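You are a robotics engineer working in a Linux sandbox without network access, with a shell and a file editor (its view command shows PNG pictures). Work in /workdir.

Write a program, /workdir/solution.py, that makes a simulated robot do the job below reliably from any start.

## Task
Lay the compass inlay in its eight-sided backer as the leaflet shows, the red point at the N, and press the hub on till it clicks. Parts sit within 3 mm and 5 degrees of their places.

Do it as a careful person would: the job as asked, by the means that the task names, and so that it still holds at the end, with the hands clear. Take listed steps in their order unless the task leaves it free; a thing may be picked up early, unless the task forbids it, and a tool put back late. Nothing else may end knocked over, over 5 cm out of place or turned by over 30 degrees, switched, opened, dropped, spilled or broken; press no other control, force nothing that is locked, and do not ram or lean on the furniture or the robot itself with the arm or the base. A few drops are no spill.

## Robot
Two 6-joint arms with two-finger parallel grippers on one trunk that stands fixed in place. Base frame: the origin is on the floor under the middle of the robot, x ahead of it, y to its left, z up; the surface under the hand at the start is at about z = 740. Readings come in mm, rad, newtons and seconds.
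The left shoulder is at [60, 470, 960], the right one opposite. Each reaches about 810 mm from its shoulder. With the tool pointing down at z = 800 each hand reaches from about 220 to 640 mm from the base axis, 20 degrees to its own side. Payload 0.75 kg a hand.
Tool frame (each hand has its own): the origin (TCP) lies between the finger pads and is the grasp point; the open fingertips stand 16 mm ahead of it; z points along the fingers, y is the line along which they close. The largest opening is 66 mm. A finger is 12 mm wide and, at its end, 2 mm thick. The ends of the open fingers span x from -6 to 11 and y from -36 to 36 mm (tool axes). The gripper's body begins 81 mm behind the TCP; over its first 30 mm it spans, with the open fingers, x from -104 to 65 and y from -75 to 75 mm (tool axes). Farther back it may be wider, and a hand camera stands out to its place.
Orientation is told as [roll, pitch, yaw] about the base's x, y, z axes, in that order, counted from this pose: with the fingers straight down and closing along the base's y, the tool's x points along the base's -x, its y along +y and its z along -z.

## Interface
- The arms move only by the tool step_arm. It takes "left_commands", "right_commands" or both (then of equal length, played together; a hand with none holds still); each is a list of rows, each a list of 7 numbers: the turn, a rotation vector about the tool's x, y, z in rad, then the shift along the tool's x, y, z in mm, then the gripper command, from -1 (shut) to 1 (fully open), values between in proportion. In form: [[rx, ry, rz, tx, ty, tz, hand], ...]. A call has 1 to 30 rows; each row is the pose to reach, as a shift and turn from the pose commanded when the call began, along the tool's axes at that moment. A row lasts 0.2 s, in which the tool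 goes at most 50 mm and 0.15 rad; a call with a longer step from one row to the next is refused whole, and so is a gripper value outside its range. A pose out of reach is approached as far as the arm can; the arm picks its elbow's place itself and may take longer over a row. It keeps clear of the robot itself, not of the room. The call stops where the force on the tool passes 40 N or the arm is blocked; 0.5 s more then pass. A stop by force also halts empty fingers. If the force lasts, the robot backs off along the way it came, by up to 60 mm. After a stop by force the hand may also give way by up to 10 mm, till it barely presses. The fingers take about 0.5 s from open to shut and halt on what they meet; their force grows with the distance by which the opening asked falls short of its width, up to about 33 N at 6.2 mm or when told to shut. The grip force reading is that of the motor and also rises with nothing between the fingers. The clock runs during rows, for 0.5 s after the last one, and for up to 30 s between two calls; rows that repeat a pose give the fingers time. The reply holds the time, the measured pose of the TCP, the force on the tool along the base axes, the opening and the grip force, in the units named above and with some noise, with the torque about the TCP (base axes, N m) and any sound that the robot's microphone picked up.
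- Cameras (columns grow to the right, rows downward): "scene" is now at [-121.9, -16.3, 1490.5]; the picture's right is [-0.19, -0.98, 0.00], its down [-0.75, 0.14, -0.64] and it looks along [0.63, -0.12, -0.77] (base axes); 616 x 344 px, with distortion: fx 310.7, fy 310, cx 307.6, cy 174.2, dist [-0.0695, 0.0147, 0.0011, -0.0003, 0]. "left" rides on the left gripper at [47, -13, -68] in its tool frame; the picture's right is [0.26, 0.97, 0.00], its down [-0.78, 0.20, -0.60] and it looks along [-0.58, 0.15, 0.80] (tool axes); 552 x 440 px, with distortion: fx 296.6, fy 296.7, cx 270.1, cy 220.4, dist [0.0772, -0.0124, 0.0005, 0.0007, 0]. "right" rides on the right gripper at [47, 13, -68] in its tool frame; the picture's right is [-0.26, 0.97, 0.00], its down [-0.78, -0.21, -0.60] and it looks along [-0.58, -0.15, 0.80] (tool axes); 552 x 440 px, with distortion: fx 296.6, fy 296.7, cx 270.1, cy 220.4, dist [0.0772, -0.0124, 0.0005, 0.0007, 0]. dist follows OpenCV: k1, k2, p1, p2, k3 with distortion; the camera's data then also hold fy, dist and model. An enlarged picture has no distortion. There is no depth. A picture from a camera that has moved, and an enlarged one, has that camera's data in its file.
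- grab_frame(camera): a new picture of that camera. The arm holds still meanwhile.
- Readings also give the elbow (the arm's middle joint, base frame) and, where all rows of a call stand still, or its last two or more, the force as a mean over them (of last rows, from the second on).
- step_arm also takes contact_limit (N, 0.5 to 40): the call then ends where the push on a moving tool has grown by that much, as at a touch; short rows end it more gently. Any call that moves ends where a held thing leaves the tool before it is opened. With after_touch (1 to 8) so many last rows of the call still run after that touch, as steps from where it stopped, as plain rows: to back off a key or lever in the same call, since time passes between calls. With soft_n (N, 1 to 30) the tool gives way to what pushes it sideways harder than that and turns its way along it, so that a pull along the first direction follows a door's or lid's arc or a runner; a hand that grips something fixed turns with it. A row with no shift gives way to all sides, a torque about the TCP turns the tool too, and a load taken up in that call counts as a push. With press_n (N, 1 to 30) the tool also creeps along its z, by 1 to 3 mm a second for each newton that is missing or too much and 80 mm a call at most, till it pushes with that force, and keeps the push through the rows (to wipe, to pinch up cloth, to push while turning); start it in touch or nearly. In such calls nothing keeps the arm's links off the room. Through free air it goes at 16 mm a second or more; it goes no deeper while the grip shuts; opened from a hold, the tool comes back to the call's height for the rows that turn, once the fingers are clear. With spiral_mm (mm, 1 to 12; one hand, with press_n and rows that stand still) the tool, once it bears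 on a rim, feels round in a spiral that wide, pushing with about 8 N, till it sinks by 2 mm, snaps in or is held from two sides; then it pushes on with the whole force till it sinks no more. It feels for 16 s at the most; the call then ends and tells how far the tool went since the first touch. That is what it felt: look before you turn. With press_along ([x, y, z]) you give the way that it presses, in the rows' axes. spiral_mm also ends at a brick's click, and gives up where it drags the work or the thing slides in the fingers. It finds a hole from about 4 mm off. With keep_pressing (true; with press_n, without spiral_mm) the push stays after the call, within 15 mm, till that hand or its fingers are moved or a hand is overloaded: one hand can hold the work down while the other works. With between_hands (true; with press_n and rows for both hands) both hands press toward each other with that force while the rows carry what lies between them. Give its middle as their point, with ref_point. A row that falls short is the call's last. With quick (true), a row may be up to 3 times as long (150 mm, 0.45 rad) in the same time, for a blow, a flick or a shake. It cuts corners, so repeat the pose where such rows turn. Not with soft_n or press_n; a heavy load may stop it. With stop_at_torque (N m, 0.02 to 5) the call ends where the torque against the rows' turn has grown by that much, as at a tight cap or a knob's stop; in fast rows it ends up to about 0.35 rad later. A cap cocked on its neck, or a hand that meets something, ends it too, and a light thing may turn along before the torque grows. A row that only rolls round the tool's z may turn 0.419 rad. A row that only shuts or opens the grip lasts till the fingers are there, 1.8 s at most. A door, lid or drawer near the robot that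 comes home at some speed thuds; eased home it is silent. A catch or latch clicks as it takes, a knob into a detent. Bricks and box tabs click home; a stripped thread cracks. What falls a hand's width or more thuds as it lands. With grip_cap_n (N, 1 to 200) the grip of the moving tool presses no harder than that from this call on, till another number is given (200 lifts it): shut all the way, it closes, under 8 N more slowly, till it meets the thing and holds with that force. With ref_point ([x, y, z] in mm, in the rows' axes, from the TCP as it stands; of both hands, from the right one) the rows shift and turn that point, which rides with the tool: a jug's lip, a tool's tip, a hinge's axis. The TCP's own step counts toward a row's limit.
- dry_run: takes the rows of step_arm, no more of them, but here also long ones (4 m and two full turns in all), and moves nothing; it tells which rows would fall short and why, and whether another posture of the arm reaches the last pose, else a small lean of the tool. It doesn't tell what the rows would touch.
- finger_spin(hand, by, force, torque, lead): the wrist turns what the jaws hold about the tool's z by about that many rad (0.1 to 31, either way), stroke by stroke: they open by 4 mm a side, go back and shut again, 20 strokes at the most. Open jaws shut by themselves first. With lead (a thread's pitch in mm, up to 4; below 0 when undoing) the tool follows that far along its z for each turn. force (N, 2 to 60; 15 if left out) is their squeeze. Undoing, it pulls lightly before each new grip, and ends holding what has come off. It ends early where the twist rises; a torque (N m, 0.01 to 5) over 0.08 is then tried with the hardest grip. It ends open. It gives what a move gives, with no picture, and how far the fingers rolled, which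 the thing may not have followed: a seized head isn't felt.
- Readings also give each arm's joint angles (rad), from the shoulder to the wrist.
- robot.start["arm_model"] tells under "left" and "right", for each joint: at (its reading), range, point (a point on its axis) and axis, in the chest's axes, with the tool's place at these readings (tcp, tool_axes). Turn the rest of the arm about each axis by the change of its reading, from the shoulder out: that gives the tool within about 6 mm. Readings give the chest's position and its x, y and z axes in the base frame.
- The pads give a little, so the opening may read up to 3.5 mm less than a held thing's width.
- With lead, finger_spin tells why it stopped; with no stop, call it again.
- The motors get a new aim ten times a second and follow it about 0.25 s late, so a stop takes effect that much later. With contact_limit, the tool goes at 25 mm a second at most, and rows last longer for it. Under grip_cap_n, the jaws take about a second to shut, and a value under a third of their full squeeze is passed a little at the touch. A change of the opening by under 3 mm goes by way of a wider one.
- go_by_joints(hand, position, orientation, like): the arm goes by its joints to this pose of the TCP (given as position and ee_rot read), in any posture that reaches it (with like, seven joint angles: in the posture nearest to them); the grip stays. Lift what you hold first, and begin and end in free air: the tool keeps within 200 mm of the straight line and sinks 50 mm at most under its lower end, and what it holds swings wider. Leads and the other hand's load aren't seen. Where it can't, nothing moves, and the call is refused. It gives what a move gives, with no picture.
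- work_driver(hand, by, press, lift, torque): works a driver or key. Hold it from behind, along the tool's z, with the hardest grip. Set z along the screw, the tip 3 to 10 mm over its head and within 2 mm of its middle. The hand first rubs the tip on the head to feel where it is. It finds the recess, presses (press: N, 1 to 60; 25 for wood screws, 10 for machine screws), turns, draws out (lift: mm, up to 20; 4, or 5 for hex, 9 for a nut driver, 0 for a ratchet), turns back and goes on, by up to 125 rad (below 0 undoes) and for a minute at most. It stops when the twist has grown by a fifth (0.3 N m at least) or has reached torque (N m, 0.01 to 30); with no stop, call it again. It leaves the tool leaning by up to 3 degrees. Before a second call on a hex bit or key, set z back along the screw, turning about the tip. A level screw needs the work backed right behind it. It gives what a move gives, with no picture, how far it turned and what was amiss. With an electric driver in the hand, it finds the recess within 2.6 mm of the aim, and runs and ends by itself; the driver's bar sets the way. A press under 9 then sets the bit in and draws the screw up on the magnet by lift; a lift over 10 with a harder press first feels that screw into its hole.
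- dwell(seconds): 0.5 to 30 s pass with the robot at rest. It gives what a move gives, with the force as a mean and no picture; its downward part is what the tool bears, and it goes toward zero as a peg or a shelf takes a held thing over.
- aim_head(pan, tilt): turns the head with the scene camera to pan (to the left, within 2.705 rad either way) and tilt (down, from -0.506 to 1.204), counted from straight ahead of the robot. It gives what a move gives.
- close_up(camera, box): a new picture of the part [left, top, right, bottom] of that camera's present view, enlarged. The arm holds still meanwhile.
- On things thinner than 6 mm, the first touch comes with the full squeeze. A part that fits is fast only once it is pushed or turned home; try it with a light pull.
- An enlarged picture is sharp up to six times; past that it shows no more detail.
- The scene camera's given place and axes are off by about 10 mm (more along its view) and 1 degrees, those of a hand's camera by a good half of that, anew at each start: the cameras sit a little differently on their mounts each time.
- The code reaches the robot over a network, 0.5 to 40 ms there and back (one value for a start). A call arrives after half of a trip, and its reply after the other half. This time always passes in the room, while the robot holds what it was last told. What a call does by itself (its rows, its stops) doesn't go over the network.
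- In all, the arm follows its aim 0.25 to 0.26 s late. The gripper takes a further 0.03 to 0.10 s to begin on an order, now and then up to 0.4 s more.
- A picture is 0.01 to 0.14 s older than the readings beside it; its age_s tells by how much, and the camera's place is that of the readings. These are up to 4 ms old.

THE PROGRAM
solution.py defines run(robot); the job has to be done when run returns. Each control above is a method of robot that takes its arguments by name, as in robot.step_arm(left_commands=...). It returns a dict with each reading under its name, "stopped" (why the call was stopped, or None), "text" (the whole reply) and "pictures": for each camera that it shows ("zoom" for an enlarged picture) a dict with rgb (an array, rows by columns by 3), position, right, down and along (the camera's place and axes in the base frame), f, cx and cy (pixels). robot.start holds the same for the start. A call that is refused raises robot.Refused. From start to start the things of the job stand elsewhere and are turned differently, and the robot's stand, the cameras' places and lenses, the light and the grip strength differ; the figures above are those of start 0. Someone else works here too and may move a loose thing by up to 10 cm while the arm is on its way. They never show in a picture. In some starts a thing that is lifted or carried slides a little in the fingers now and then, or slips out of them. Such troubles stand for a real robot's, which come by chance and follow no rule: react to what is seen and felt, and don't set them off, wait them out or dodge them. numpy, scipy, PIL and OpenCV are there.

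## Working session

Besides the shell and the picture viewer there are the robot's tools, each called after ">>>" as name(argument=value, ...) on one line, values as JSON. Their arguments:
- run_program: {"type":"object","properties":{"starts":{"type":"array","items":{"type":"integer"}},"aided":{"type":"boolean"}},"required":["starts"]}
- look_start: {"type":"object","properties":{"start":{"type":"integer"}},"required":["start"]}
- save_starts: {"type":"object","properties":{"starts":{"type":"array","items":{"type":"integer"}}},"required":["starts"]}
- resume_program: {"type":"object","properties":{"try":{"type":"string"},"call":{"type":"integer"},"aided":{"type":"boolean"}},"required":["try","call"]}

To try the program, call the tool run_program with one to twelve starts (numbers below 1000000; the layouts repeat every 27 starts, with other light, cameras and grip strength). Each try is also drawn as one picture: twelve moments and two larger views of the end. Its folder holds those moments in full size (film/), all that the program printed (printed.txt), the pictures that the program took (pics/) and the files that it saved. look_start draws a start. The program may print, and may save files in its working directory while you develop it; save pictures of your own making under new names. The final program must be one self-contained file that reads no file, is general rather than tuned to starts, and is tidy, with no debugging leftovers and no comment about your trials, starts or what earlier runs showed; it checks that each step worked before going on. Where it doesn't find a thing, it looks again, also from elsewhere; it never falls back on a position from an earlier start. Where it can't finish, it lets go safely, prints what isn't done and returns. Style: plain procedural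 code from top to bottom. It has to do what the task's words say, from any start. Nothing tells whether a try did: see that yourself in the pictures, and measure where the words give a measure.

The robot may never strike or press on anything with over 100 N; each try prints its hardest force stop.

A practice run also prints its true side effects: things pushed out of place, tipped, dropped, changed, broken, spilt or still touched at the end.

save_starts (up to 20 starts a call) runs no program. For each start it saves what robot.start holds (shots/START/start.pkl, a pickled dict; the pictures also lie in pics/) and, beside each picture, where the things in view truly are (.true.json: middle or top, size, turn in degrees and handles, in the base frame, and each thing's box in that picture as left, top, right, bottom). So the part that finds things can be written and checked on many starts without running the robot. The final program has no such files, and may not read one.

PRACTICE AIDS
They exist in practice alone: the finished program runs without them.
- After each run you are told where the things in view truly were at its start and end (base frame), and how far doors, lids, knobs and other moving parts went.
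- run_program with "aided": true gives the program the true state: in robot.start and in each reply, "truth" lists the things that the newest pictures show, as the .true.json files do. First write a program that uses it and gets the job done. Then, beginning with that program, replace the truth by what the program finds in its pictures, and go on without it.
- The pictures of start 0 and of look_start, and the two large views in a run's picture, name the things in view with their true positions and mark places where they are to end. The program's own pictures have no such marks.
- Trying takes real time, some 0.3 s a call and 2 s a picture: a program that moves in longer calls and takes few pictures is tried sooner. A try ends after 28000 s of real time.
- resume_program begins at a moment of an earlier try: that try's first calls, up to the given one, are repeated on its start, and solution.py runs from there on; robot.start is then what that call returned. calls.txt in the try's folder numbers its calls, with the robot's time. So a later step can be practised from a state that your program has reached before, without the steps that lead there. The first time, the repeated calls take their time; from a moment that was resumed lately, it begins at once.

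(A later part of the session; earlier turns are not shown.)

>>> run_program(starts=[82,83,84,85,87,88,89,90,91,92])

```text
start 82: the program ran to its end; ended at 1881 s after 769 calls; force stops 0; side effects: none; picture: runs/047_start82/film.png
truly, at the start (base frame, mm): north point middle [568.0, 206.0, 751.0], turned -93.0 degrees; long point middle [644.0, 281.0, 751.0], turned -95.0 degrees; long point middle [624.0, 345.0, 751.0], turned -87.0 degrees; long point middle [653.0, 457.0, 751.0], turned -161.0 degrees; short point middle [428.0, 230.0, 751.0], turned -94.0 degrees; short point middle [505.0, 346.0, 751.0], turned -121.0 degrees; short point middle [329.0, 239.0, 751.0], turned 163.0 degrees; short point middle [519.0, 438.0, 751.0], turned -112.0 degrees; brown border piece middle [469.0, -223.0, 751.0], turned 7.0 degrees; orange border piece middle [621.0, -240.0, 751.0], turned -2.0 degrees; brown border piece middle [320.0, -125.0, 751.0], turned -52.0 degrees; orange border piece middle [375.0, -411.0, 751.0], turned 174.0 degrees; brown border piece middle [472.0, -279.0, 751.0], turned 1.0 degrees; orange border piece middle [319.0, -262.0, 751.0], turned 176.0 degrees; brown border piece middle [659.0, -375.0, 751.0], turned -71.0 degrees; orange border piece middle [568.0, -445.0, 751.0], turned 77.0 degrees
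truly, at the end (base frame, mm): north point middle [633.0, 13.0, 763.0], turned -89.0 degrees; long point middle [568.0, -55.0, 763.0], turned -179.0 degrees; long point middle [565.0, 79.0, 763.0], turned 1.0 degrees; long point middle [499.0, 11.0, 763.0], turned 91.0 degrees; short point middle [528.0, -28.0, 763.0], turned 136.0 degrees; short point middle [606.0, -26.0, 763.0], turned -134.0 degrees; short point middle [605.0, 52.0, 763.0], turned -44.0 degrees; short point middle [526.0, 50.0, 763.0], turned 46.0 degrees; brown border piece middle [563.0, 146.0, 763.0], turned 1.0 degrees; orange border piece middle [658.0, 109.0, 763.0], turned -44.0 degrees; brown border piece middle [700.0, 16.0, 763.0], turned -89.0 degrees; orange border piece middle [473.0, -84.0, 763.0], turned 136.0 degrees; brown border piece middle [432.0, 10.0, 763.0], turned 91.0 degrees; orange border piece middle [470.0, 105.0, 763.0], turned 46.0 degrees; brown border piece middle [568.0, -122.0, 763.0], turned -179.0 degrees; orange border piece middle [664.0, -80.0, 763.0], turned -134.0 degrees
Trouble: stopped in row 7 (left hand): the held thing left the tool
Trouble: the brown piece isn't where it was
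Trouble: stopped in row 7 (left hand): the held thing left the tool
Trouble: stopped in row 18 (right hand): the held thing left the tool
Trouble: stopped in row 7 (right hand): the held thing left the tool
Trouble: stopped in row 1 (right hand): the held thing left the tool
Trouble: stopped in row 7 (right hand): the held thing left the tool
Trouble: stopped in row 20 (left hand): the held thing left the tool
The inlay is laid and the hub has clicked on; the backer stands 12 mm from where it stood.

start 83: the program ran to its end; ended at 1597 s after 616 calls; force stops 0; side effects: none; picture: runs/047_start83/film.png
truly, at the start (base frame, mm): north point middle [625.0, 220.0, 751.0], turned -78.0 degrees; long point middle [585.0, 282.0, 751.0], turned -92.0 degrees; long point middle [724.0, 310.0, 751.0], turned -63.0 degrees; long point middle [530.0, 404.0, 751.0], turned -94.0 degrees; short point middle [506.0, 190.0, 751.0], turned -86.0 degrees; short point middle [414.0, 294.0, 751.0], turned 174.0 degrees; short point middle [486.0, 282.0, 751.0], turned -111.0 degrees; short point middle [330.0, 317.0, 751.0], turned -59.0 degrees; brown border piece middle [316.0, -49.0, 751.0], turned -86.0 degrees; orange border piece middle [669.0, -275.0, 751.0], turned 5.0 degrees; brown border piece middle [508.0, -269.0, 751.0], turned -5.0 degrees; orange border piece middle [546.0, -449.0, 751.0], turned 93.0 degrees; brown border piece middle [289.0, -219.0, 751.0], turned 112.0 degrees; orange border piece middle [614.0, -191.0, 751.0], turned 2.0 degrees; brown border piece middle [706.0, -388.0, 751.0], turned -97.0 degrees; orange border piece middle [325.0, -343.0, 751.0], turned -31.0 degrees
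truly, at the end (base frame, mm): north point middle [625.0, 5.0, 763.0], turned -90.0 degrees; long point middle [492.0, 5.0, 763.0], turned 90.0 degrees; long point middle [559.0, -61.0, 763.0], turned -180.0 degrees; long point middle [559.0, 72.0, 763.0], turned 0.0 degrees; short point middle [598.0, -34.0, 763.0], turned -135.0 degrees; short point middle [520.0, -34.0, 763.0], turned 135.0 degrees; short point middle [519.0, 44.0, 763.0], turned 45.0 degrees; short point middle [598.0, 44.0, 763.0], turned -45.0 degrees; brown border piece middle [693.0, 6.0, 763.0], turned -90.0 degrees; orange border piece middle [464.0, -89.0, 763.0], turned 135.0 degrees; brown border piece middle [425.0, 6.0, 763.0], turned 90.0 degrees; orange border piece middle [655.0, -89.0, 763.0], turned -135.0 degrees; brown border piece middle [558.0, 139.0, 763.0], turned 0.0 degrees; orange border piece middle [464.0, 100.0, 763.0], turned 45.0 degrees; brown border piece middle [558.0, -129.0, 763.0], turned -180.0 degrees; orange border piece middle [652.0, 100.0, 763.0], turned -45.0 degrees
Trouble: the brown piece isn't where it was
The inlay is laid and the hub has clicked on; the backer stands 6 mm from where it stood.

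start 84: the program ran to its end; ended at 1499 s after 630 calls; force stops 0; side effects: none; picture: runs/047_start84/film.png
truly, at the start (base frame, mm): north point middle [624.0, 158.0, 751.0], turned -84.0 degrees; long point middle [654.0, 224.0, 751.0], turned -95.0 degrees; long point middle [561.0, 291.0, 751.0], turned 87.0 degrees; long point middle [551.0, 428.0, 751.0], turned 121.0 degrees; short point middle [503.0, 171.0, 751.0], turned -90.0 degrees; short point middle [399.0, 142.0, 751.0], turned -88.0 degrees; short point middle [387.0, 278.0, 751.0], turned 119.0 degrees; short point middle [460.0, 332.0, 751.0], turned 14.0 degrees; brown border piece middle [560.0, -249.0, 751.0], turned 179.0 degrees; orange border piece middle [743.0, -300.0, 751.0], turned -4.0 degrees; brown border piece middle [322.0, -268.0, 751.0], turned 141.0 degrees; orange border piece middle [649.0, -457.0, 751.0], turned 6.0 degrees; brown border piece middle [677.0, -533.0, 751.0], turned -158.0 degrees; orange border piece middle [550.0, -315.0, 751.0], turned 179.0 degrees; brown border piece middle [720.0, -361.0, 751.0], turned 5.0 degrees; orange border piece middle [429.0, -437.0, 751.0], turned 5.0 degrees
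truly, at the end (base frame, mm): north point middle [447.0, 175.0, 763.0], turned -92.0 degrees; long point middle [378.0, 109.0, 763.0], turned 178.0 degrees; long point middle [383.0, 244.0, 763.0], turned -2.0 degrees; long point middle [314.0, 180.0, 763.0], turned 88.0 degrees; short point middle [340.0, 139.0, 763.0], turned 133.0 degrees; short point middle [419.0, 136.0, 763.0], turned -137.0 degrees; short point middle [422.0, 215.0, 763.0], turned -47.0 degrees; short point middle [344.0, 217.0, 763.0], turned 43.0 degrees; brown border piece middle [387.0, 311.0, 763.0], turned -2.0 degrees; orange border piece middle [743.0, -300.0, 751.0], turned -4.0 degrees; brown border piece middle [515.0, 172.0, 763.0], turned -92.0 degrees; orange border piece middle [649.0, -457.0, 751.0], turned 6.0 degrees; brown border piece middle [376.0, 31.0, 768.0], turned -164.0 degrees; orange border piece middle [550.0, -315.0, 751.0], turned 179.0 degrees; brown border piece middle [247.0, 181.0, 763.0], turned 88.0 degrees; orange border piece middle [429.0, -437.0, 751.0], turned 5.0 degrees
Trouble: stopped in row 1 (right hand): the held thing left the tool
Trouble: stopped in row 16 (left hand): the held thing left the tool
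Trouble: stopped in row 18 (left hand): the held thing left the tool
Trouble: the brown piece isn't where it was
Trouble: the brown piece isn't where it was
Trouble: the brown piece isn't where it was
Trouble: the brown piece isn't where it was
Trouble: the brown piece isn't where it was
Trouble: the brown piece isn't where it was
Trouble: the brown piece isn't where it was
Trouble: the brown piece isn't where it was
Trouble: the brown piece isn't where it was
Not done: brown, orange, orange, orange, orange, hub

start 85: the program ran to its end; ended at 1618 s after 668 calls; force stops 0; side effects: none; picture: runs/047_start85/film.png
truly, at the start (base frame, mm): north point middle [646.0, 211.0, 751.0], turned -99.0 degrees; long point middle [645.0, 294.0, 751.0], turned -93.0 degrees; long point middle [759.0, 369.0, 751.0], turned -92.0 degrees; long point middle [580.0, 469.0, 751.0], turned 28.0 degrees; short point middle [495.0, 218.0, 751.0], turned -85.0 degrees; short point middle [517.0, 273.0, 751.0], turned -80.0 degrees; short point middle [478.0, 339.0, 751.0], turned -71.0 degrees; short point middle [373.0, 439.0, 751.0], turned -34.0 degrees; brown border piece middle [451.0, -223.0, 751.0], turned 165.0 degrees; orange border piece middle [629.0, -265.0, 751.0], turned 2.0 degrees; brown border piece middle [471.0, -297.0, 751.0], turned 3.0 degrees; orange border piece middle [579.0, -448.0, 751.0], turned 124.0 degrees; brown border piece middle [301.0, -374.0, 751.0], turned -37.0 degrees; orange border piece middle [639.0, -206.0, 751.0], turned -4.0 degrees; brown border piece middle [706.0, -340.0, 751.0], turned 5.0 degrees; orange border piece middle [301.0, -89.0, 751.0], turned -68.0 degrees
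truly, at the end (base frame, mm): north point middle [636.0, 13.0, 763.0], turned -89.0 degrees; long point middle [503.0, 12.0, 763.0], turned 91.0 degrees; long point middle [571.0, -54.0, 763.0], turned -179.0 degrees; long point middle [569.0, 80.0, 763.0], turned 1.0 degrees; short point middle [531.0, -27.0, 763.0], turned 136.0 degrees; short point middle [609.0, 52.0, 763.0], turned -44.0 degrees; short point middle [609.0, -26.0, 763.0], turned -134.0 degrees; short point middle [530.0, 51.0, 763.0], turned 46.0 degrees; brown border piece middle [704.0, 16.0, 763.0], turned -89.0 degrees; orange border piece middle [476.0, -82.0, 763.0], turned 136.0 degrees; brown border piece middle [568.0, 146.0, 763.0], turned 1.0 degrees; orange border piece middle [667.0, -80.0, 763.0], turned -134.0 degrees; brown border piece middle [436.0, 11.0, 763.0], turned 91.0 degrees; orange border piece middle [474.0, 106.0, 763.0], turned 46.0 degrees; brown border piece middle [571.0, -121.0, 763.0], turned -179.0 degrees; orange border piece middle [662.0, 109.0, 763.0], turned -44.0 degrees
Trouble: stopped in row 7 (left hand): the held thing left the tool
The inlay is laid and the hub has clicked on; the backer stands 14 mm from where it stood.

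start 87: the program ran to its end; ended at 1683 s after 649 calls; force stops 0; side effects: none; picture: runs/047_start87/film.png
truly, at the start (base frame, mm): north point middle [666.0, 197.0, 751.0], turned -91.0 degrees; long point middle [671.0, 253.0, 751.0], turned -89.0 degrees; long point middle [705.0, 368.0, 751.0], turned -155.0 degrees; long point middle [631.0, 519.0, 751.0], turned -88.0 degrees; short point middle [503.0, 209.0, 751.0], turned -119.0 degrees; short point middle [462.0, 286.0, 751.0], turned -78.0 degrees; short point middle [597.0, 333.0, 751.0], turned -86.0 degrees; short point middle [415.0, 450.0, 751.0], turned 156.0 degrees; brown border piece middle [318.0, -71.0, 751.0], turned -20.0 degrees; orange border piece middle [633.0, -285.0, 751.0], turned 171.0 degrees; brown border piece middle [466.0, -346.0, 751.0], turned 23.0 degrees; orange border piece middle [599.0, -449.0, 751.0], turned 100.0 degrees; brown border piece middle [384.0, -235.0, 751.0], turned -154.0 degrees; orange border piece middle [650.0, -213.0, 751.0], turned 4.0 degrees; brown border piece middle [623.0, -343.0, 751.0], turned 0.0 degrees; orange border piece middle [429.0, -471.0, 751.0], turned 28.0 degrees
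truly, at the end (base frame, mm): north point middle [628.0, 10.0, 763.0], turned -88.0 degrees; long point middle [495.0, 6.0, 763.0], turned 92.0 degrees; long point middle [565.0, -58.0, 763.0], turned -178.0 degrees; long point middle [560.0, 76.0, 763.0], turned 2.0 degrees; short point middle [524.0, -32.0, 763.0], turned 137.0 degrees; short point middle [521.0, 46.0, 763.0], turned 47.0 degrees; short point middle [602.0, -29.0, 763.0], turned -133.0 degrees; short point middle [600.0, 49.0, 763.0], turned -43.0 degrees; brown border piece middle [696.0, 14.0, 763.0], turned -88.0 degrees; orange border piece middle [464.0, 100.0, 763.0], turned 47.0 degrees; brown border piece middle [428.0, 5.0, 763.0], turned 92.0 degrees; orange border piece middle [660.0, -83.0, 763.0], turned -133.0 degrees; brown border piece middle [557.0, 142.0, 763.0], turned 2.0 degrees; orange border piece middle [653.0, 107.0, 763.0], turned -43.0 degrees; brown border piece middle [565.0, -126.0, 763.0], turned -178.0 degrees; orange border piece middle [470.0, -88.0, 763.0], turned 137.0 degrees
Trouble: the orange piece isn't where it was
Trouble: the fingers don't get down at the backer's rim
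The inlay is laid and the hub has clicked on; the backer stands 8 mm from where it stood.

start 88: the program ran to its end; ended at 1604 s after 643 calls; force stops 0; side effects: none; picture: runs/047_start88/film.png
truly, at the start (base frame, mm): north point middle [640.0, 200.0, 751.0], turned -91.0 degrees; long point middle [732.0, 257.0, 751.0], turned -85.0 degrees; long point middle [705.0, 351.0, 751.0], turned -109.0 degrees; long point middle [727.0, 459.0, 751.0], turned -136.0 degrees; short point middle [428.0, 214.0, 751.0], turned -108.0 degrees; short point middle [568.0, 263.0, 751.0], turned -113.0 degrees; short point middle [517.0, 348.0, 751.0], turned -106.0 degrees; short point middle [415.0, 420.0, 751.0], turned -86.0 degrees; brown border piece middle [321.0, -1.0, 751.0], turned 111.0 degrees; orange border piece middle [509.0, -282.0, 751.0], turned -68.0 degrees; brown border piece middle [498.0, -486.0, 751.0], turned -158.0 degrees; orange border piece middle [657.0, -455.0, 751.0], turned 58.0 degrees; brown border piece middle [323.0, -224.0, 751.0], turned -114.0 degrees; orange border piece middle [705.0, -264.0, 751.0], turned -162.0 degrees; brown border piece middle [634.0, -333.0, 751.0], turned -3.0 degrees; orange border piece middle [522.0, -404.0, 751.0], turned -10.0 degrees
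truly, at the end (base frame, mm): north point middle [628.0, 7.0, 763.0], turned -90.0 degrees; long point middle [562.0, -59.0, 763.0], turned 180.0 degrees; long point middle [562.0, 74.0, 763.0], turned 0.0 degrees; long point middle [494.0, 7.0, 763.0], turned 90.0 degrees; short point middle [522.0, 47.0, 763.0], turned 45.0 degrees; short point middle [600.0, -32.0, 763.0], turned -135.0 degrees; short point middle [522.0, -32.0, 763.0], turned 135.0 degrees; short point middle [601.0, 46.0, 763.0], turned -45.0 degrees; brown border piece middle [695.0, 8.0, 763.0], turned -90.0 degrees; orange border piece middle [655.0, 102.0, 763.0], turned -45.0 degrees; brown border piece middle [560.0, -127.0, 763.0], turned -180.0 degrees; orange border piece middle [657.0, -87.0, 763.0], turned -135.0 degrees; brown border piece middle [561.0, 141.0, 763.0], turned 0.0 degrees; orange border piece middle [467.0, 102.0, 763.0], turned 45.0 degrees; brown border piece middle [428.0, 8.0, 763.0], turned 90.0 degrees; orange border piece middle [466.0, -87.0, 763.0], turned 135.0 degrees
Trouble: the orange piece doesn't go in
The inlay is laid and the hub has clicked on; the backer stands 7 mm from where it stood.

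start 89: the program ran to its end; ended at 1611 s after 673 calls; force stops 0; side effects: none; picture: runs/047_start89/film.png
truly, at the start (base frame, mm): north point middle [592.0, 273.0, 751.0], turned -90.0 degrees; long point middle [637.0, 330.0, 751.0], turned -100.0 degrees; long point middle [668.0, 433.0, 751.0], turned -80.0 degrees; long point middle [591.0, 542.0, 751.0], turned -97.0 degrees; short point middle [442.0, 263.0, 751.0], turned -85.0 degrees; short point middle [346.0, 280.0, 751.0], turned 114.0 degrees; short point middle [493.0, 377.0, 751.0], turned -175.0 degrees; short point middle [338.0, 476.0, 751.0], turned 176.0 degrees; brown border piece middle [323.0, -186.0, 751.0], turned -83.0 degrees; orange border piece middle [657.0, -220.0, 751.0], turned 4.0 degrees; brown border piece middle [473.0, -304.0, 751.0], turned 2.0 degrees; orange border piece middle [725.0, -375.0, 751.0], turned 21.0 degrees; brown border piece middle [426.0, -203.0, 751.0], turned 125.0 degrees; orange border piece middle [654.0, -156.0, 751.0], turned 2.0 degrees; brown border piece middle [642.0, -298.0, 751.0], turned 6.0 degrees; orange border piece middle [526.0, -405.0, 751.0], turned 44.0 degrees
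truly, at the end (base frame, mm): north point middle [624.0, 57.0, 763.0], turned -88.0 degrees; long point middle [491.0, 54.0, 763.0], turned 92.0 degrees; long point middle [560.0, -11.0, 763.0], turned -178.0 degrees; long point middle [556.0, 123.0, 763.0], turned 2.0 degrees; short point middle [598.0, 18.0, 763.0], turned -133.0 degrees; short point middle [517.0, 94.0, 763.0], turned 47.0 degrees; short point middle [520.0, 15.0, 763.0], turned 137.0 degrees; short point middle [596.0, 96.0, 763.0], turned -43.0 degrees; brown border piece middle [692.0, 61.0, 763.0], turned -88.0 degrees; orange border piece middle [461.0, 148.0, 763.0], turned 47.0 degrees; brown border piece middle [424.0, 53.0, 763.0], turned 91.0 degrees; orange border piece middle [656.0, -36.0, 763.0], turned -133.0 degrees; brown border piece middle [554.0, 190.0, 763.0], turned 2.0 degrees; orange border piece middle [649.0, 153.0, 763.0], turned -43.0 degrees; brown border piece middle [560.0, -78.0, 763.0], turned -178.0 degrees; orange border piece middle [465.0, -41.0, 763.0], turned 137.0 degrees
The inlay is laid and the hub has clicked on; the backer stands 7 mm from where it stood.

start 90: the program ran to its end; ended at 1511 s after 609 calls; force stops 0; side effects: none; picture: runs/047_start90/film.png
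truly, at the start (base frame, mm): north point middle [613.0, 211.0, 751.0], turned -75.0 degrees; long point middle [737.0, 249.0, 751.0], turned -96.0 degrees; long point middle [740.0, 355.0, 751.0], turned -110.0 degrees; long point middle [488.0, 478.0, 751.0], turned 66.0 degrees; short point middle [474.0, 214.0, 751.0], turned 112.0 degrees; short point middle [501.0, 287.0, 751.0], turned -85.0 degrees; short point middle [566.0, 386.0, 751.0], turned -77.0 degrees; short point middle [464.0, 352.0, 751.0], turned 45.0 degrees; brown border piece middle [306.0, 94.0, 751.0], turned 77.0 degrees; orange border piece middle [632.0, -272.0, 751.0], turned -6.0 degrees; brown border piece middle [514.0, -276.0, 751.0], turned 77.0 degrees; orange border piece middle [727.0, -402.0, 751.0], turned -4.0 degrees; brown border piece middle [387.0, -343.0, 751.0], turned -6.0 degrees; orange border piece middle [638.0, -206.0, 751.0], turned -9.0 degrees; brown border piece middle [636.0, -337.0, 751.0], turned -7.0 degrees; orange border piece middle [497.0, -432.0, 751.0], turned -4.0 degrees
truly, at the end (base frame, mm): north point middle [625.0, 7.0, 763.0], turned -87.0 degrees; long point middle [562.0, -62.0, 763.0], turned -177.0 degrees; long point middle [491.0, 2.0, 763.0], turned 93.0 degrees; long point middle [556.0, 72.0, 763.0], turned 3.0 degrees; short point middle [596.0, 46.0, 763.0], turned -42.0 degrees; short point middle [521.0, -36.0, 763.0], turned 138.0 degrees; short point middle [599.0, -32.0, 763.0], turned -132.0 degrees; short point middle [517.0, 42.0, 763.0], turned 48.0 degrees; brown border piece middle [692.0, 12.0, 763.0], turned -87.0 degrees; orange border piece middle [460.0, 95.0, 763.0], turned 48.0 degrees; brown border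 piece middle [552.0, 138.0, 763.0], turned 3.0 degrees; orange border piece middle [658.0, -86.0, 763.0], turned -132.0 degrees; brown border piece middle [425.0, -1.0, 763.0], turned 92.0 degrees; orange border piece middle [648.0, 104.0, 763.0], turned -42.0 degrees; brown border piece middle [563.0, -129.0, 763.0], turned -177.0 degrees; orange border piece middle [468.0, -93.0, 763.0], turned 138.0 degrees
The inlay is laid and the hub has clicked on; the backer stands 6 mm from where it stood.

start 91: the program ran to its end; ended at 1484 s after 581 calls; force stops 0; side effects: none; picture: runs/047_start91/film.png
truly, at the start (base frame, mm): north point middle [624.0, 265.0, 751.0], turned -87.0 degrees; long point middle [629.0, 330.0, 751.0], turned -93.0 degrees; long point middle [624.0, 395.0, 751.0], turned -87.0 degrees; long point middle [625.0, 545.0, 751.0], turned 111.0 degrees; short point middle [469.0, 249.0, 751.0], turned 119.0 degrees; short point middle [498.0, 325.0, 751.0], turned -88.0 degrees; short point middle [493.0, 385.0, 751.0], turned -92.0 degrees; short point middle [519.0, 482.0, 751.0], turned -163.0 degrees; brown border piece middle [503.0, -239.0, 751.0], turned 127.0 degrees; orange border piece middle [632.0, -229.0, 751.0], turned -1.0 degrees; brown border piece middle [675.0, -434.0, 751.0], turned -160.0 degrees; orange border piece middle [632.0, -361.0, 751.0], turned -1.0 degrees; brown border piece middle [367.0, -257.0, 751.0], turned 164.0 degrees; orange border piece middle [492.0, -341.0, 751.0], turned -4.0 degrees; brown border piece middle [632.0, -295.0, 751.0], turned 1.0 degrees; orange border piece middle [417.0, -402.0, 751.0], turned 11.0 degrees
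truly, at the end (base frame, mm): north point middle [622.0, 56.0, 763.0], turned -89.0 degrees; long point middle [488.0, 55.0, 763.0], turned 91.0 degrees; long point middle [555.0, 123.0, 763.0], turned 1.0 degrees; long point middle [557.0, -11.0, 763.0], turned -179.0 degrees; short point middle [594.0, 95.0, 763.0], turned -44.0 degrees; short point middle [515.0, 94.0, 763.0], turned 46.0 degrees; short point middle [517.0, 16.0, 763.0], turned 136.0 degrees; short point middle [595.0, 17.0, 763.0], turned -134.0 degrees; brown border piece middle [553.0, 190.0, 763.0], turned 1.0 degrees; orange border piece middle [648.0, 152.0, 763.0], turned -44.0 degrees; brown border piece middle [556.0, -78.0, 763.0], turned -179.0 degrees; orange border piece middle [652.0, -38.0, 763.0], turned -134.0 degrees; brown border piece middle [689.0, 58.0, 763.0], turned -89.0 degrees; orange border piece middle [460.0, 149.0, 763.0], turned 46.0 degrees; brown border piece middle [422.0, 54.0, 763.0], turned 91.0 degrees; orange border piece middle [461.0, -39.0, 763.0], turned 136.0 degrees
The inlay is laid and the hub has clicked on; the backer stands 9 mm from where it stood.

start 92: the program ran to its end; ended at 1491 s after 585 calls; force stops 0; side effects: none; picture: runs/047_start92/film.png
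truly, at the start (base frame, mm): north point middle [604.0, 204.0, 751.0], turned -104.0 degrees; long point middle [624.0, 283.0, 751.0], turned -91.0 degrees; long point middle [742.0, 403.0, 751.0], turned 129.0 degrees; long point middle [558.0, 448.0, 751.0], turned 102.0 degrees; short point middle [496.0, 224.0, 751.0], turned -79.0 degrees; short point middle [498.0, 275.0, 751.0], turned -88.0 degrees; short point middle [615.0, 360.0, 751.0], turned -122.0 degrees; short point middle [459.0, 389.0, 751.0], turned 157.0 degrees; brown border piece middle [318.0, 48.0, 751.0], turned 123.0 degrees; orange border piece middle [674.0, -275.0, 751.0], turned -11.0 degrees; brown border piece middle [320.0, -228.0, 751.0], turned 150.0 degrees; orange border piece middle [615.0, -469.0, 751.0], turned 22.0 degrees; brown border piece middle [469.0, -277.0, 751.0], turned 141.0 degrees; orange border piece middle [667.0, -207.0, 751.0], turned 176.0 degrees; brown border piece middle [668.0, -354.0, 751.0], turned -3.0 degrees; orange border piece middle [394.0, -397.0, 751.0], turned 4.0 degrees
truly, at the end (base frame, mm): north point middle [626.0, 4.0, 763.0], turned -90.0 degrees; long point middle [493.0, 4.0, 763.0], turned 90.0 degrees; long point middle [561.0, -62.0, 763.0], turned -180.0 degrees; long point middle [560.0, 72.0, 763.0], turned 0.0 degrees; short point middle [599.0, 44.0, 763.0], turned -45.0 degrees; short point middle [520.0, 44.0, 763.0], turned 45.0 degrees; short point middle [599.0, -34.0, 763.0], turned -135.0 degrees; short point middle [521.0, -35.0, 763.0], turned 135.0 degrees; brown border piece middle [694.0, 6.0, 763.0], turned -90.0 degrees; orange border piece middle [465.0, -90.0, 763.0], turned 135.0 degrees; brown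 border piece middle [559.0, 138.0, 763.0], turned 0.0 degrees; orange border piece middle [655.0, -90.0, 763.0], turned -135.0 degrees; brown border piece middle [426.0, 4.0, 763.0], turned 90.0 degrees; orange border piece middle [653.0, 100.0, 763.0], turned -45.0 degrees; brown border piece middle [559.0, -129.0, 763.0], turned -180.0 degrees; orange border piece middle [465.0, 99.0, 763.0], turned 45.0 degrees
The inlay is laid and the hub has clicked on; the backer stands 5 mm from where it stood.
```

```bash
cd /workdir && wc -l src/*.py && ls runs | tail -15 && tail -80 runs/047_start84/log.txt
```

```text
  246 src/a_geometry.py
  203 src/b_vision.py
  208 src/c_arm.py
  238 src/d_survey.py
  136 src/e_hand.py
  171 src/f_world.py
  285 src/g_handling.py
  287 src/h_job.py
 1774 total
045_start73
045_start81
046_start71
046_start72
046_start81
047_start82
047_start83
047_start84
047_start85
047_start87
047_start88
047_start89
047_start90
047_start91
047_start92
[407]   held [1.  1.  1.  1.  1.  1.  0.3 1. ]
[407]   look r found 1  off [ 0.1 -0.1 -0. ] [-0.  -0.1  0.2] held True w 31.1 chg [-0.2 -0.1 -0.2  0.2 -0.3 -0.1]
[407]   put [376. -42.] 67.5 0.0 0.0
[407]   route 2.0 20.0 [3.2 0. ]
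[411]   miss [-0.6 -0.7 -0.9]
[413] pick l brown [377 -41   0  67] lean [-0.  0.] at [ 0.  15.  11.6] open 54.0
[416]   route 8.0 20.0 [ 72.6  44.   54.8   1.9   5.3 191.6 200.6   0. ]
[420]   look l found 3  off [ 0.4 -0.1  0. ] [ 0.1 -0.3  0. ]
[421]   miss [ 0.2 -0.5  0.5]
[423]   w 31.2 of 31.8
[424] REPLY step_arm stopped in row 16 (left hand): the held thing left the tool; the commanded pose is now the measured one []
[424] !! TROUBLE RuntimeError('stopped in row 16 (left hand): the held thing left the tool; the commanded pose is now the measured one')
[438] survey 18 backer [386 186   0  -1] missing [] strays [] 1078s
[438]   route 8.0 20.0 [ 47.6  44.4  60.9   1.5  35.1 221.3 164.5   0. ]
[441]   look l found 2  off [0.2 0.1 0.1] [ 0.1 -0.  -0.1]
[442]   top brown 0 [349 -12   0   6] [-47.9  -0.  146.5] -0.01 -0.02
[442] pick l brown [349 -12   0  96] lean [0. 0.] at [ -0.  -15.   11.6] open 54.0
[444]   look l found 2  off [0.2 0.  0. ] [ 0.1  0.1 -0.2]
[445]   miss [-0.  -0.  -0.1]
[447]   w 31.2 of 31.8
[450]   held [1.  1.  1.  0.8 0.8 0.9 0.8 1. ]
[450]   look l found 1  off [ 0.1 -0.   0.1] [ 0.3  0.3 -0.1] held True w 31.2 chg [ 0.4  0.   0.1 -0.  -0.3 -0.7]
[451]   over [-0.3  9.2 -0.  -2.6 -1.3 10.1] F [0.3, -0.6, 0.2]
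[453]   in [ 0.2  0.3  0.1 -1.2  0.9 -0.6] F [-4.5, 5.1, 15.1]
[457]   look l found 1  off [-0.  0. -0.] [-0.1  0.   0.7]
[457]   check -0.11 -0.67 [0.  0.9] [  1. 340.]
[457] == checkpoint 11 1118s
[457] pick r brown [ 695 -517    0  -67] lean [-14.   0.] at [0.  0.  8.4] open 54.0
[459]   route 8.0 20.0 [215.2   0.2   0.2   2.    1.7  37.5  37.3   0. ]
[462]   look r found 2  off [ 0.1 -0.  -0. ] [ 0.3 -0.  -0.2]
[463]   miss [ 0.7 -0.8  2.8]
[465]   w 31.2 of 31.8
[466]   held [1. 1. 1. 1. 1. 1. 1. 1.]
[466]   look r found 1  off [-0.4 -0.1  0. ] [-0.  -0.2  1.1] held True w 31.2 chg [ 0.   0.  -0.1 -0.1  0.7 -0.4]
[466]   put [348. -56.] -22.5 0.0 0.0
[469]   miss [ 1.1 -0.4  1.4]
[471] pick l brown [347 -56   0 -22] lean [-0. -0.] at [ 0.  15.  11.6] open 54.0
[473]   route 8.0 20.0 [ 64.2  44.7  76.4   1.4  67.6 194.9  99.1   0. ]
[477]   look l found 3  off [0.  0.1 0. ] [0.2 0.2 0.4]
[478]   miss [-0.8 -0.8 -0.3]
[480]   w 30.6 of 31.8
[481] REPLY step_arm stopped in row 18 (left hand): the held thing left the tool; the commanded pose is now the measured one []
[481] !! TROUBLE RuntimeError('stopped in row 18 (left hand): the held thing left the tool; the commanded pose is now the measured one')
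[495] survey 18 backer [386 186   0  -1] missing [] strays [] 1175s
[495]   route 8.0 20.0 [ 84.   45.   64.7   1.2   6.9 194.9 213.6   0. ]
[498]   look l found 2 stale off [ 0.   0.2 -0.1] [0.3 0.1 0.1]
[498] !! TROUBLE RuntimeError("the brown piece isn't where it was")
[511] survey 18 backer [386 186   0  -1] missing [] strays [] 1196s
[511]   route 8.0 20.0 [ 83.   44.7  64.5   1.2   7.1 193.5 212.1   0. ]
[514]   look l found 2 stale off [ 0.   0.2 -0.1] [0.3 0.1 0.2]
[514] !! TROUBLE RuntimeError("the brown piece isn't where it was")
[527] survey 18 backer [386 186   0  -1] missing [] strays [] 1215s
[527]   route 8.0 20.0 [ 82.2  44.2  64.3   1.6   6.5 194.5 212.8   0. ]
[530]   look l found 2 stale off [ 0.   0.2 -0. ] [ 0.2  0.  -0.1]
[530] !! TROUBLE RuntimeError("the brown piece isn't where it was")
[543] survey 18 backer [386 186   0  -1] missing [] strays [] 1234s
[543]   route 8.0 20.0 [ 83.   44.2  64.4   1.6   6.5 195.2 213.6   0. ]
[546]   look l found 2 stale off [ 0.1  0.1 -0. ] [ 0.3 -0.  -0. ]
[546] !! TROUBLE RuntimeError("the brown piece isn't where it was")
[559] survey 18 backer [386 186   0  -1] missing [] strays [] 1254s
[559]   route 8.0 20.0 [ 83.8  44.7  64.6   1.6   6.5 196.3 213.8   0. ]
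[562]   look l found 2 stale off [ 0.   0.2 -0. ] [0.1 0.1 0.1]
[562] !! TROUBLE RuntimeError("the brown piece isn't where it was")
[575] survey 18 backer [386 186   0  -1] missing [] strays [] 1273s
[575]   route 8.0 20.0 [ 84.7  45.3  64.8   1.    7.3 195.1 213.4   0. ]
[578]   look l found 2 stale off [ 0.1  0.1 -0. ] [ 0.2 -0.1  0.1]
[578] !! TROUBLE RuntimeError("the brown piece isn't where it was")
[591] survey 18 backer [386 186   0  -1] missing [] strays [] 1292s
[591]   route 8.0 20.0 [ 81.6  44.2  64.    1.6   6.9 192.2 211.2   0. ]
[594]   look l found 2 stale off [-0.   0.2 -0. ] [ 0.1 -0.  -0.1]
[594] !! TROUBLE RuntimeError("the brown piece isn't where it was")
[607] survey 18 backer [386 186   0  -1] missing [] strays [] 1313s
[607]   route 8.0 20.0 [ 81.   43.1  63.2   1.5   6.6 193.5 211.    0. ]
[610]   look l found 2 stale off [ 0.1  0.1 -0.1] [0.2 0.1 0.1]
[610] !! TROUBLE RuntimeError("the brown piece isn't where it was")
[623] survey 18 backer [386 186   0  -1] missing [] strays [] 1334s
[623]   route 8.0 20.0 [ 82.7  44.1  64.1   1.4   6.7 194.7 212.9   0. ]
[626]   look l found 2 stale off [ 0.1  0.1 -0. ] [ 0.1 -0.   0.1]
[626] !! TROUBLE RuntimeError("the brown piece isn't where it was")
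[630] END 1347s
```

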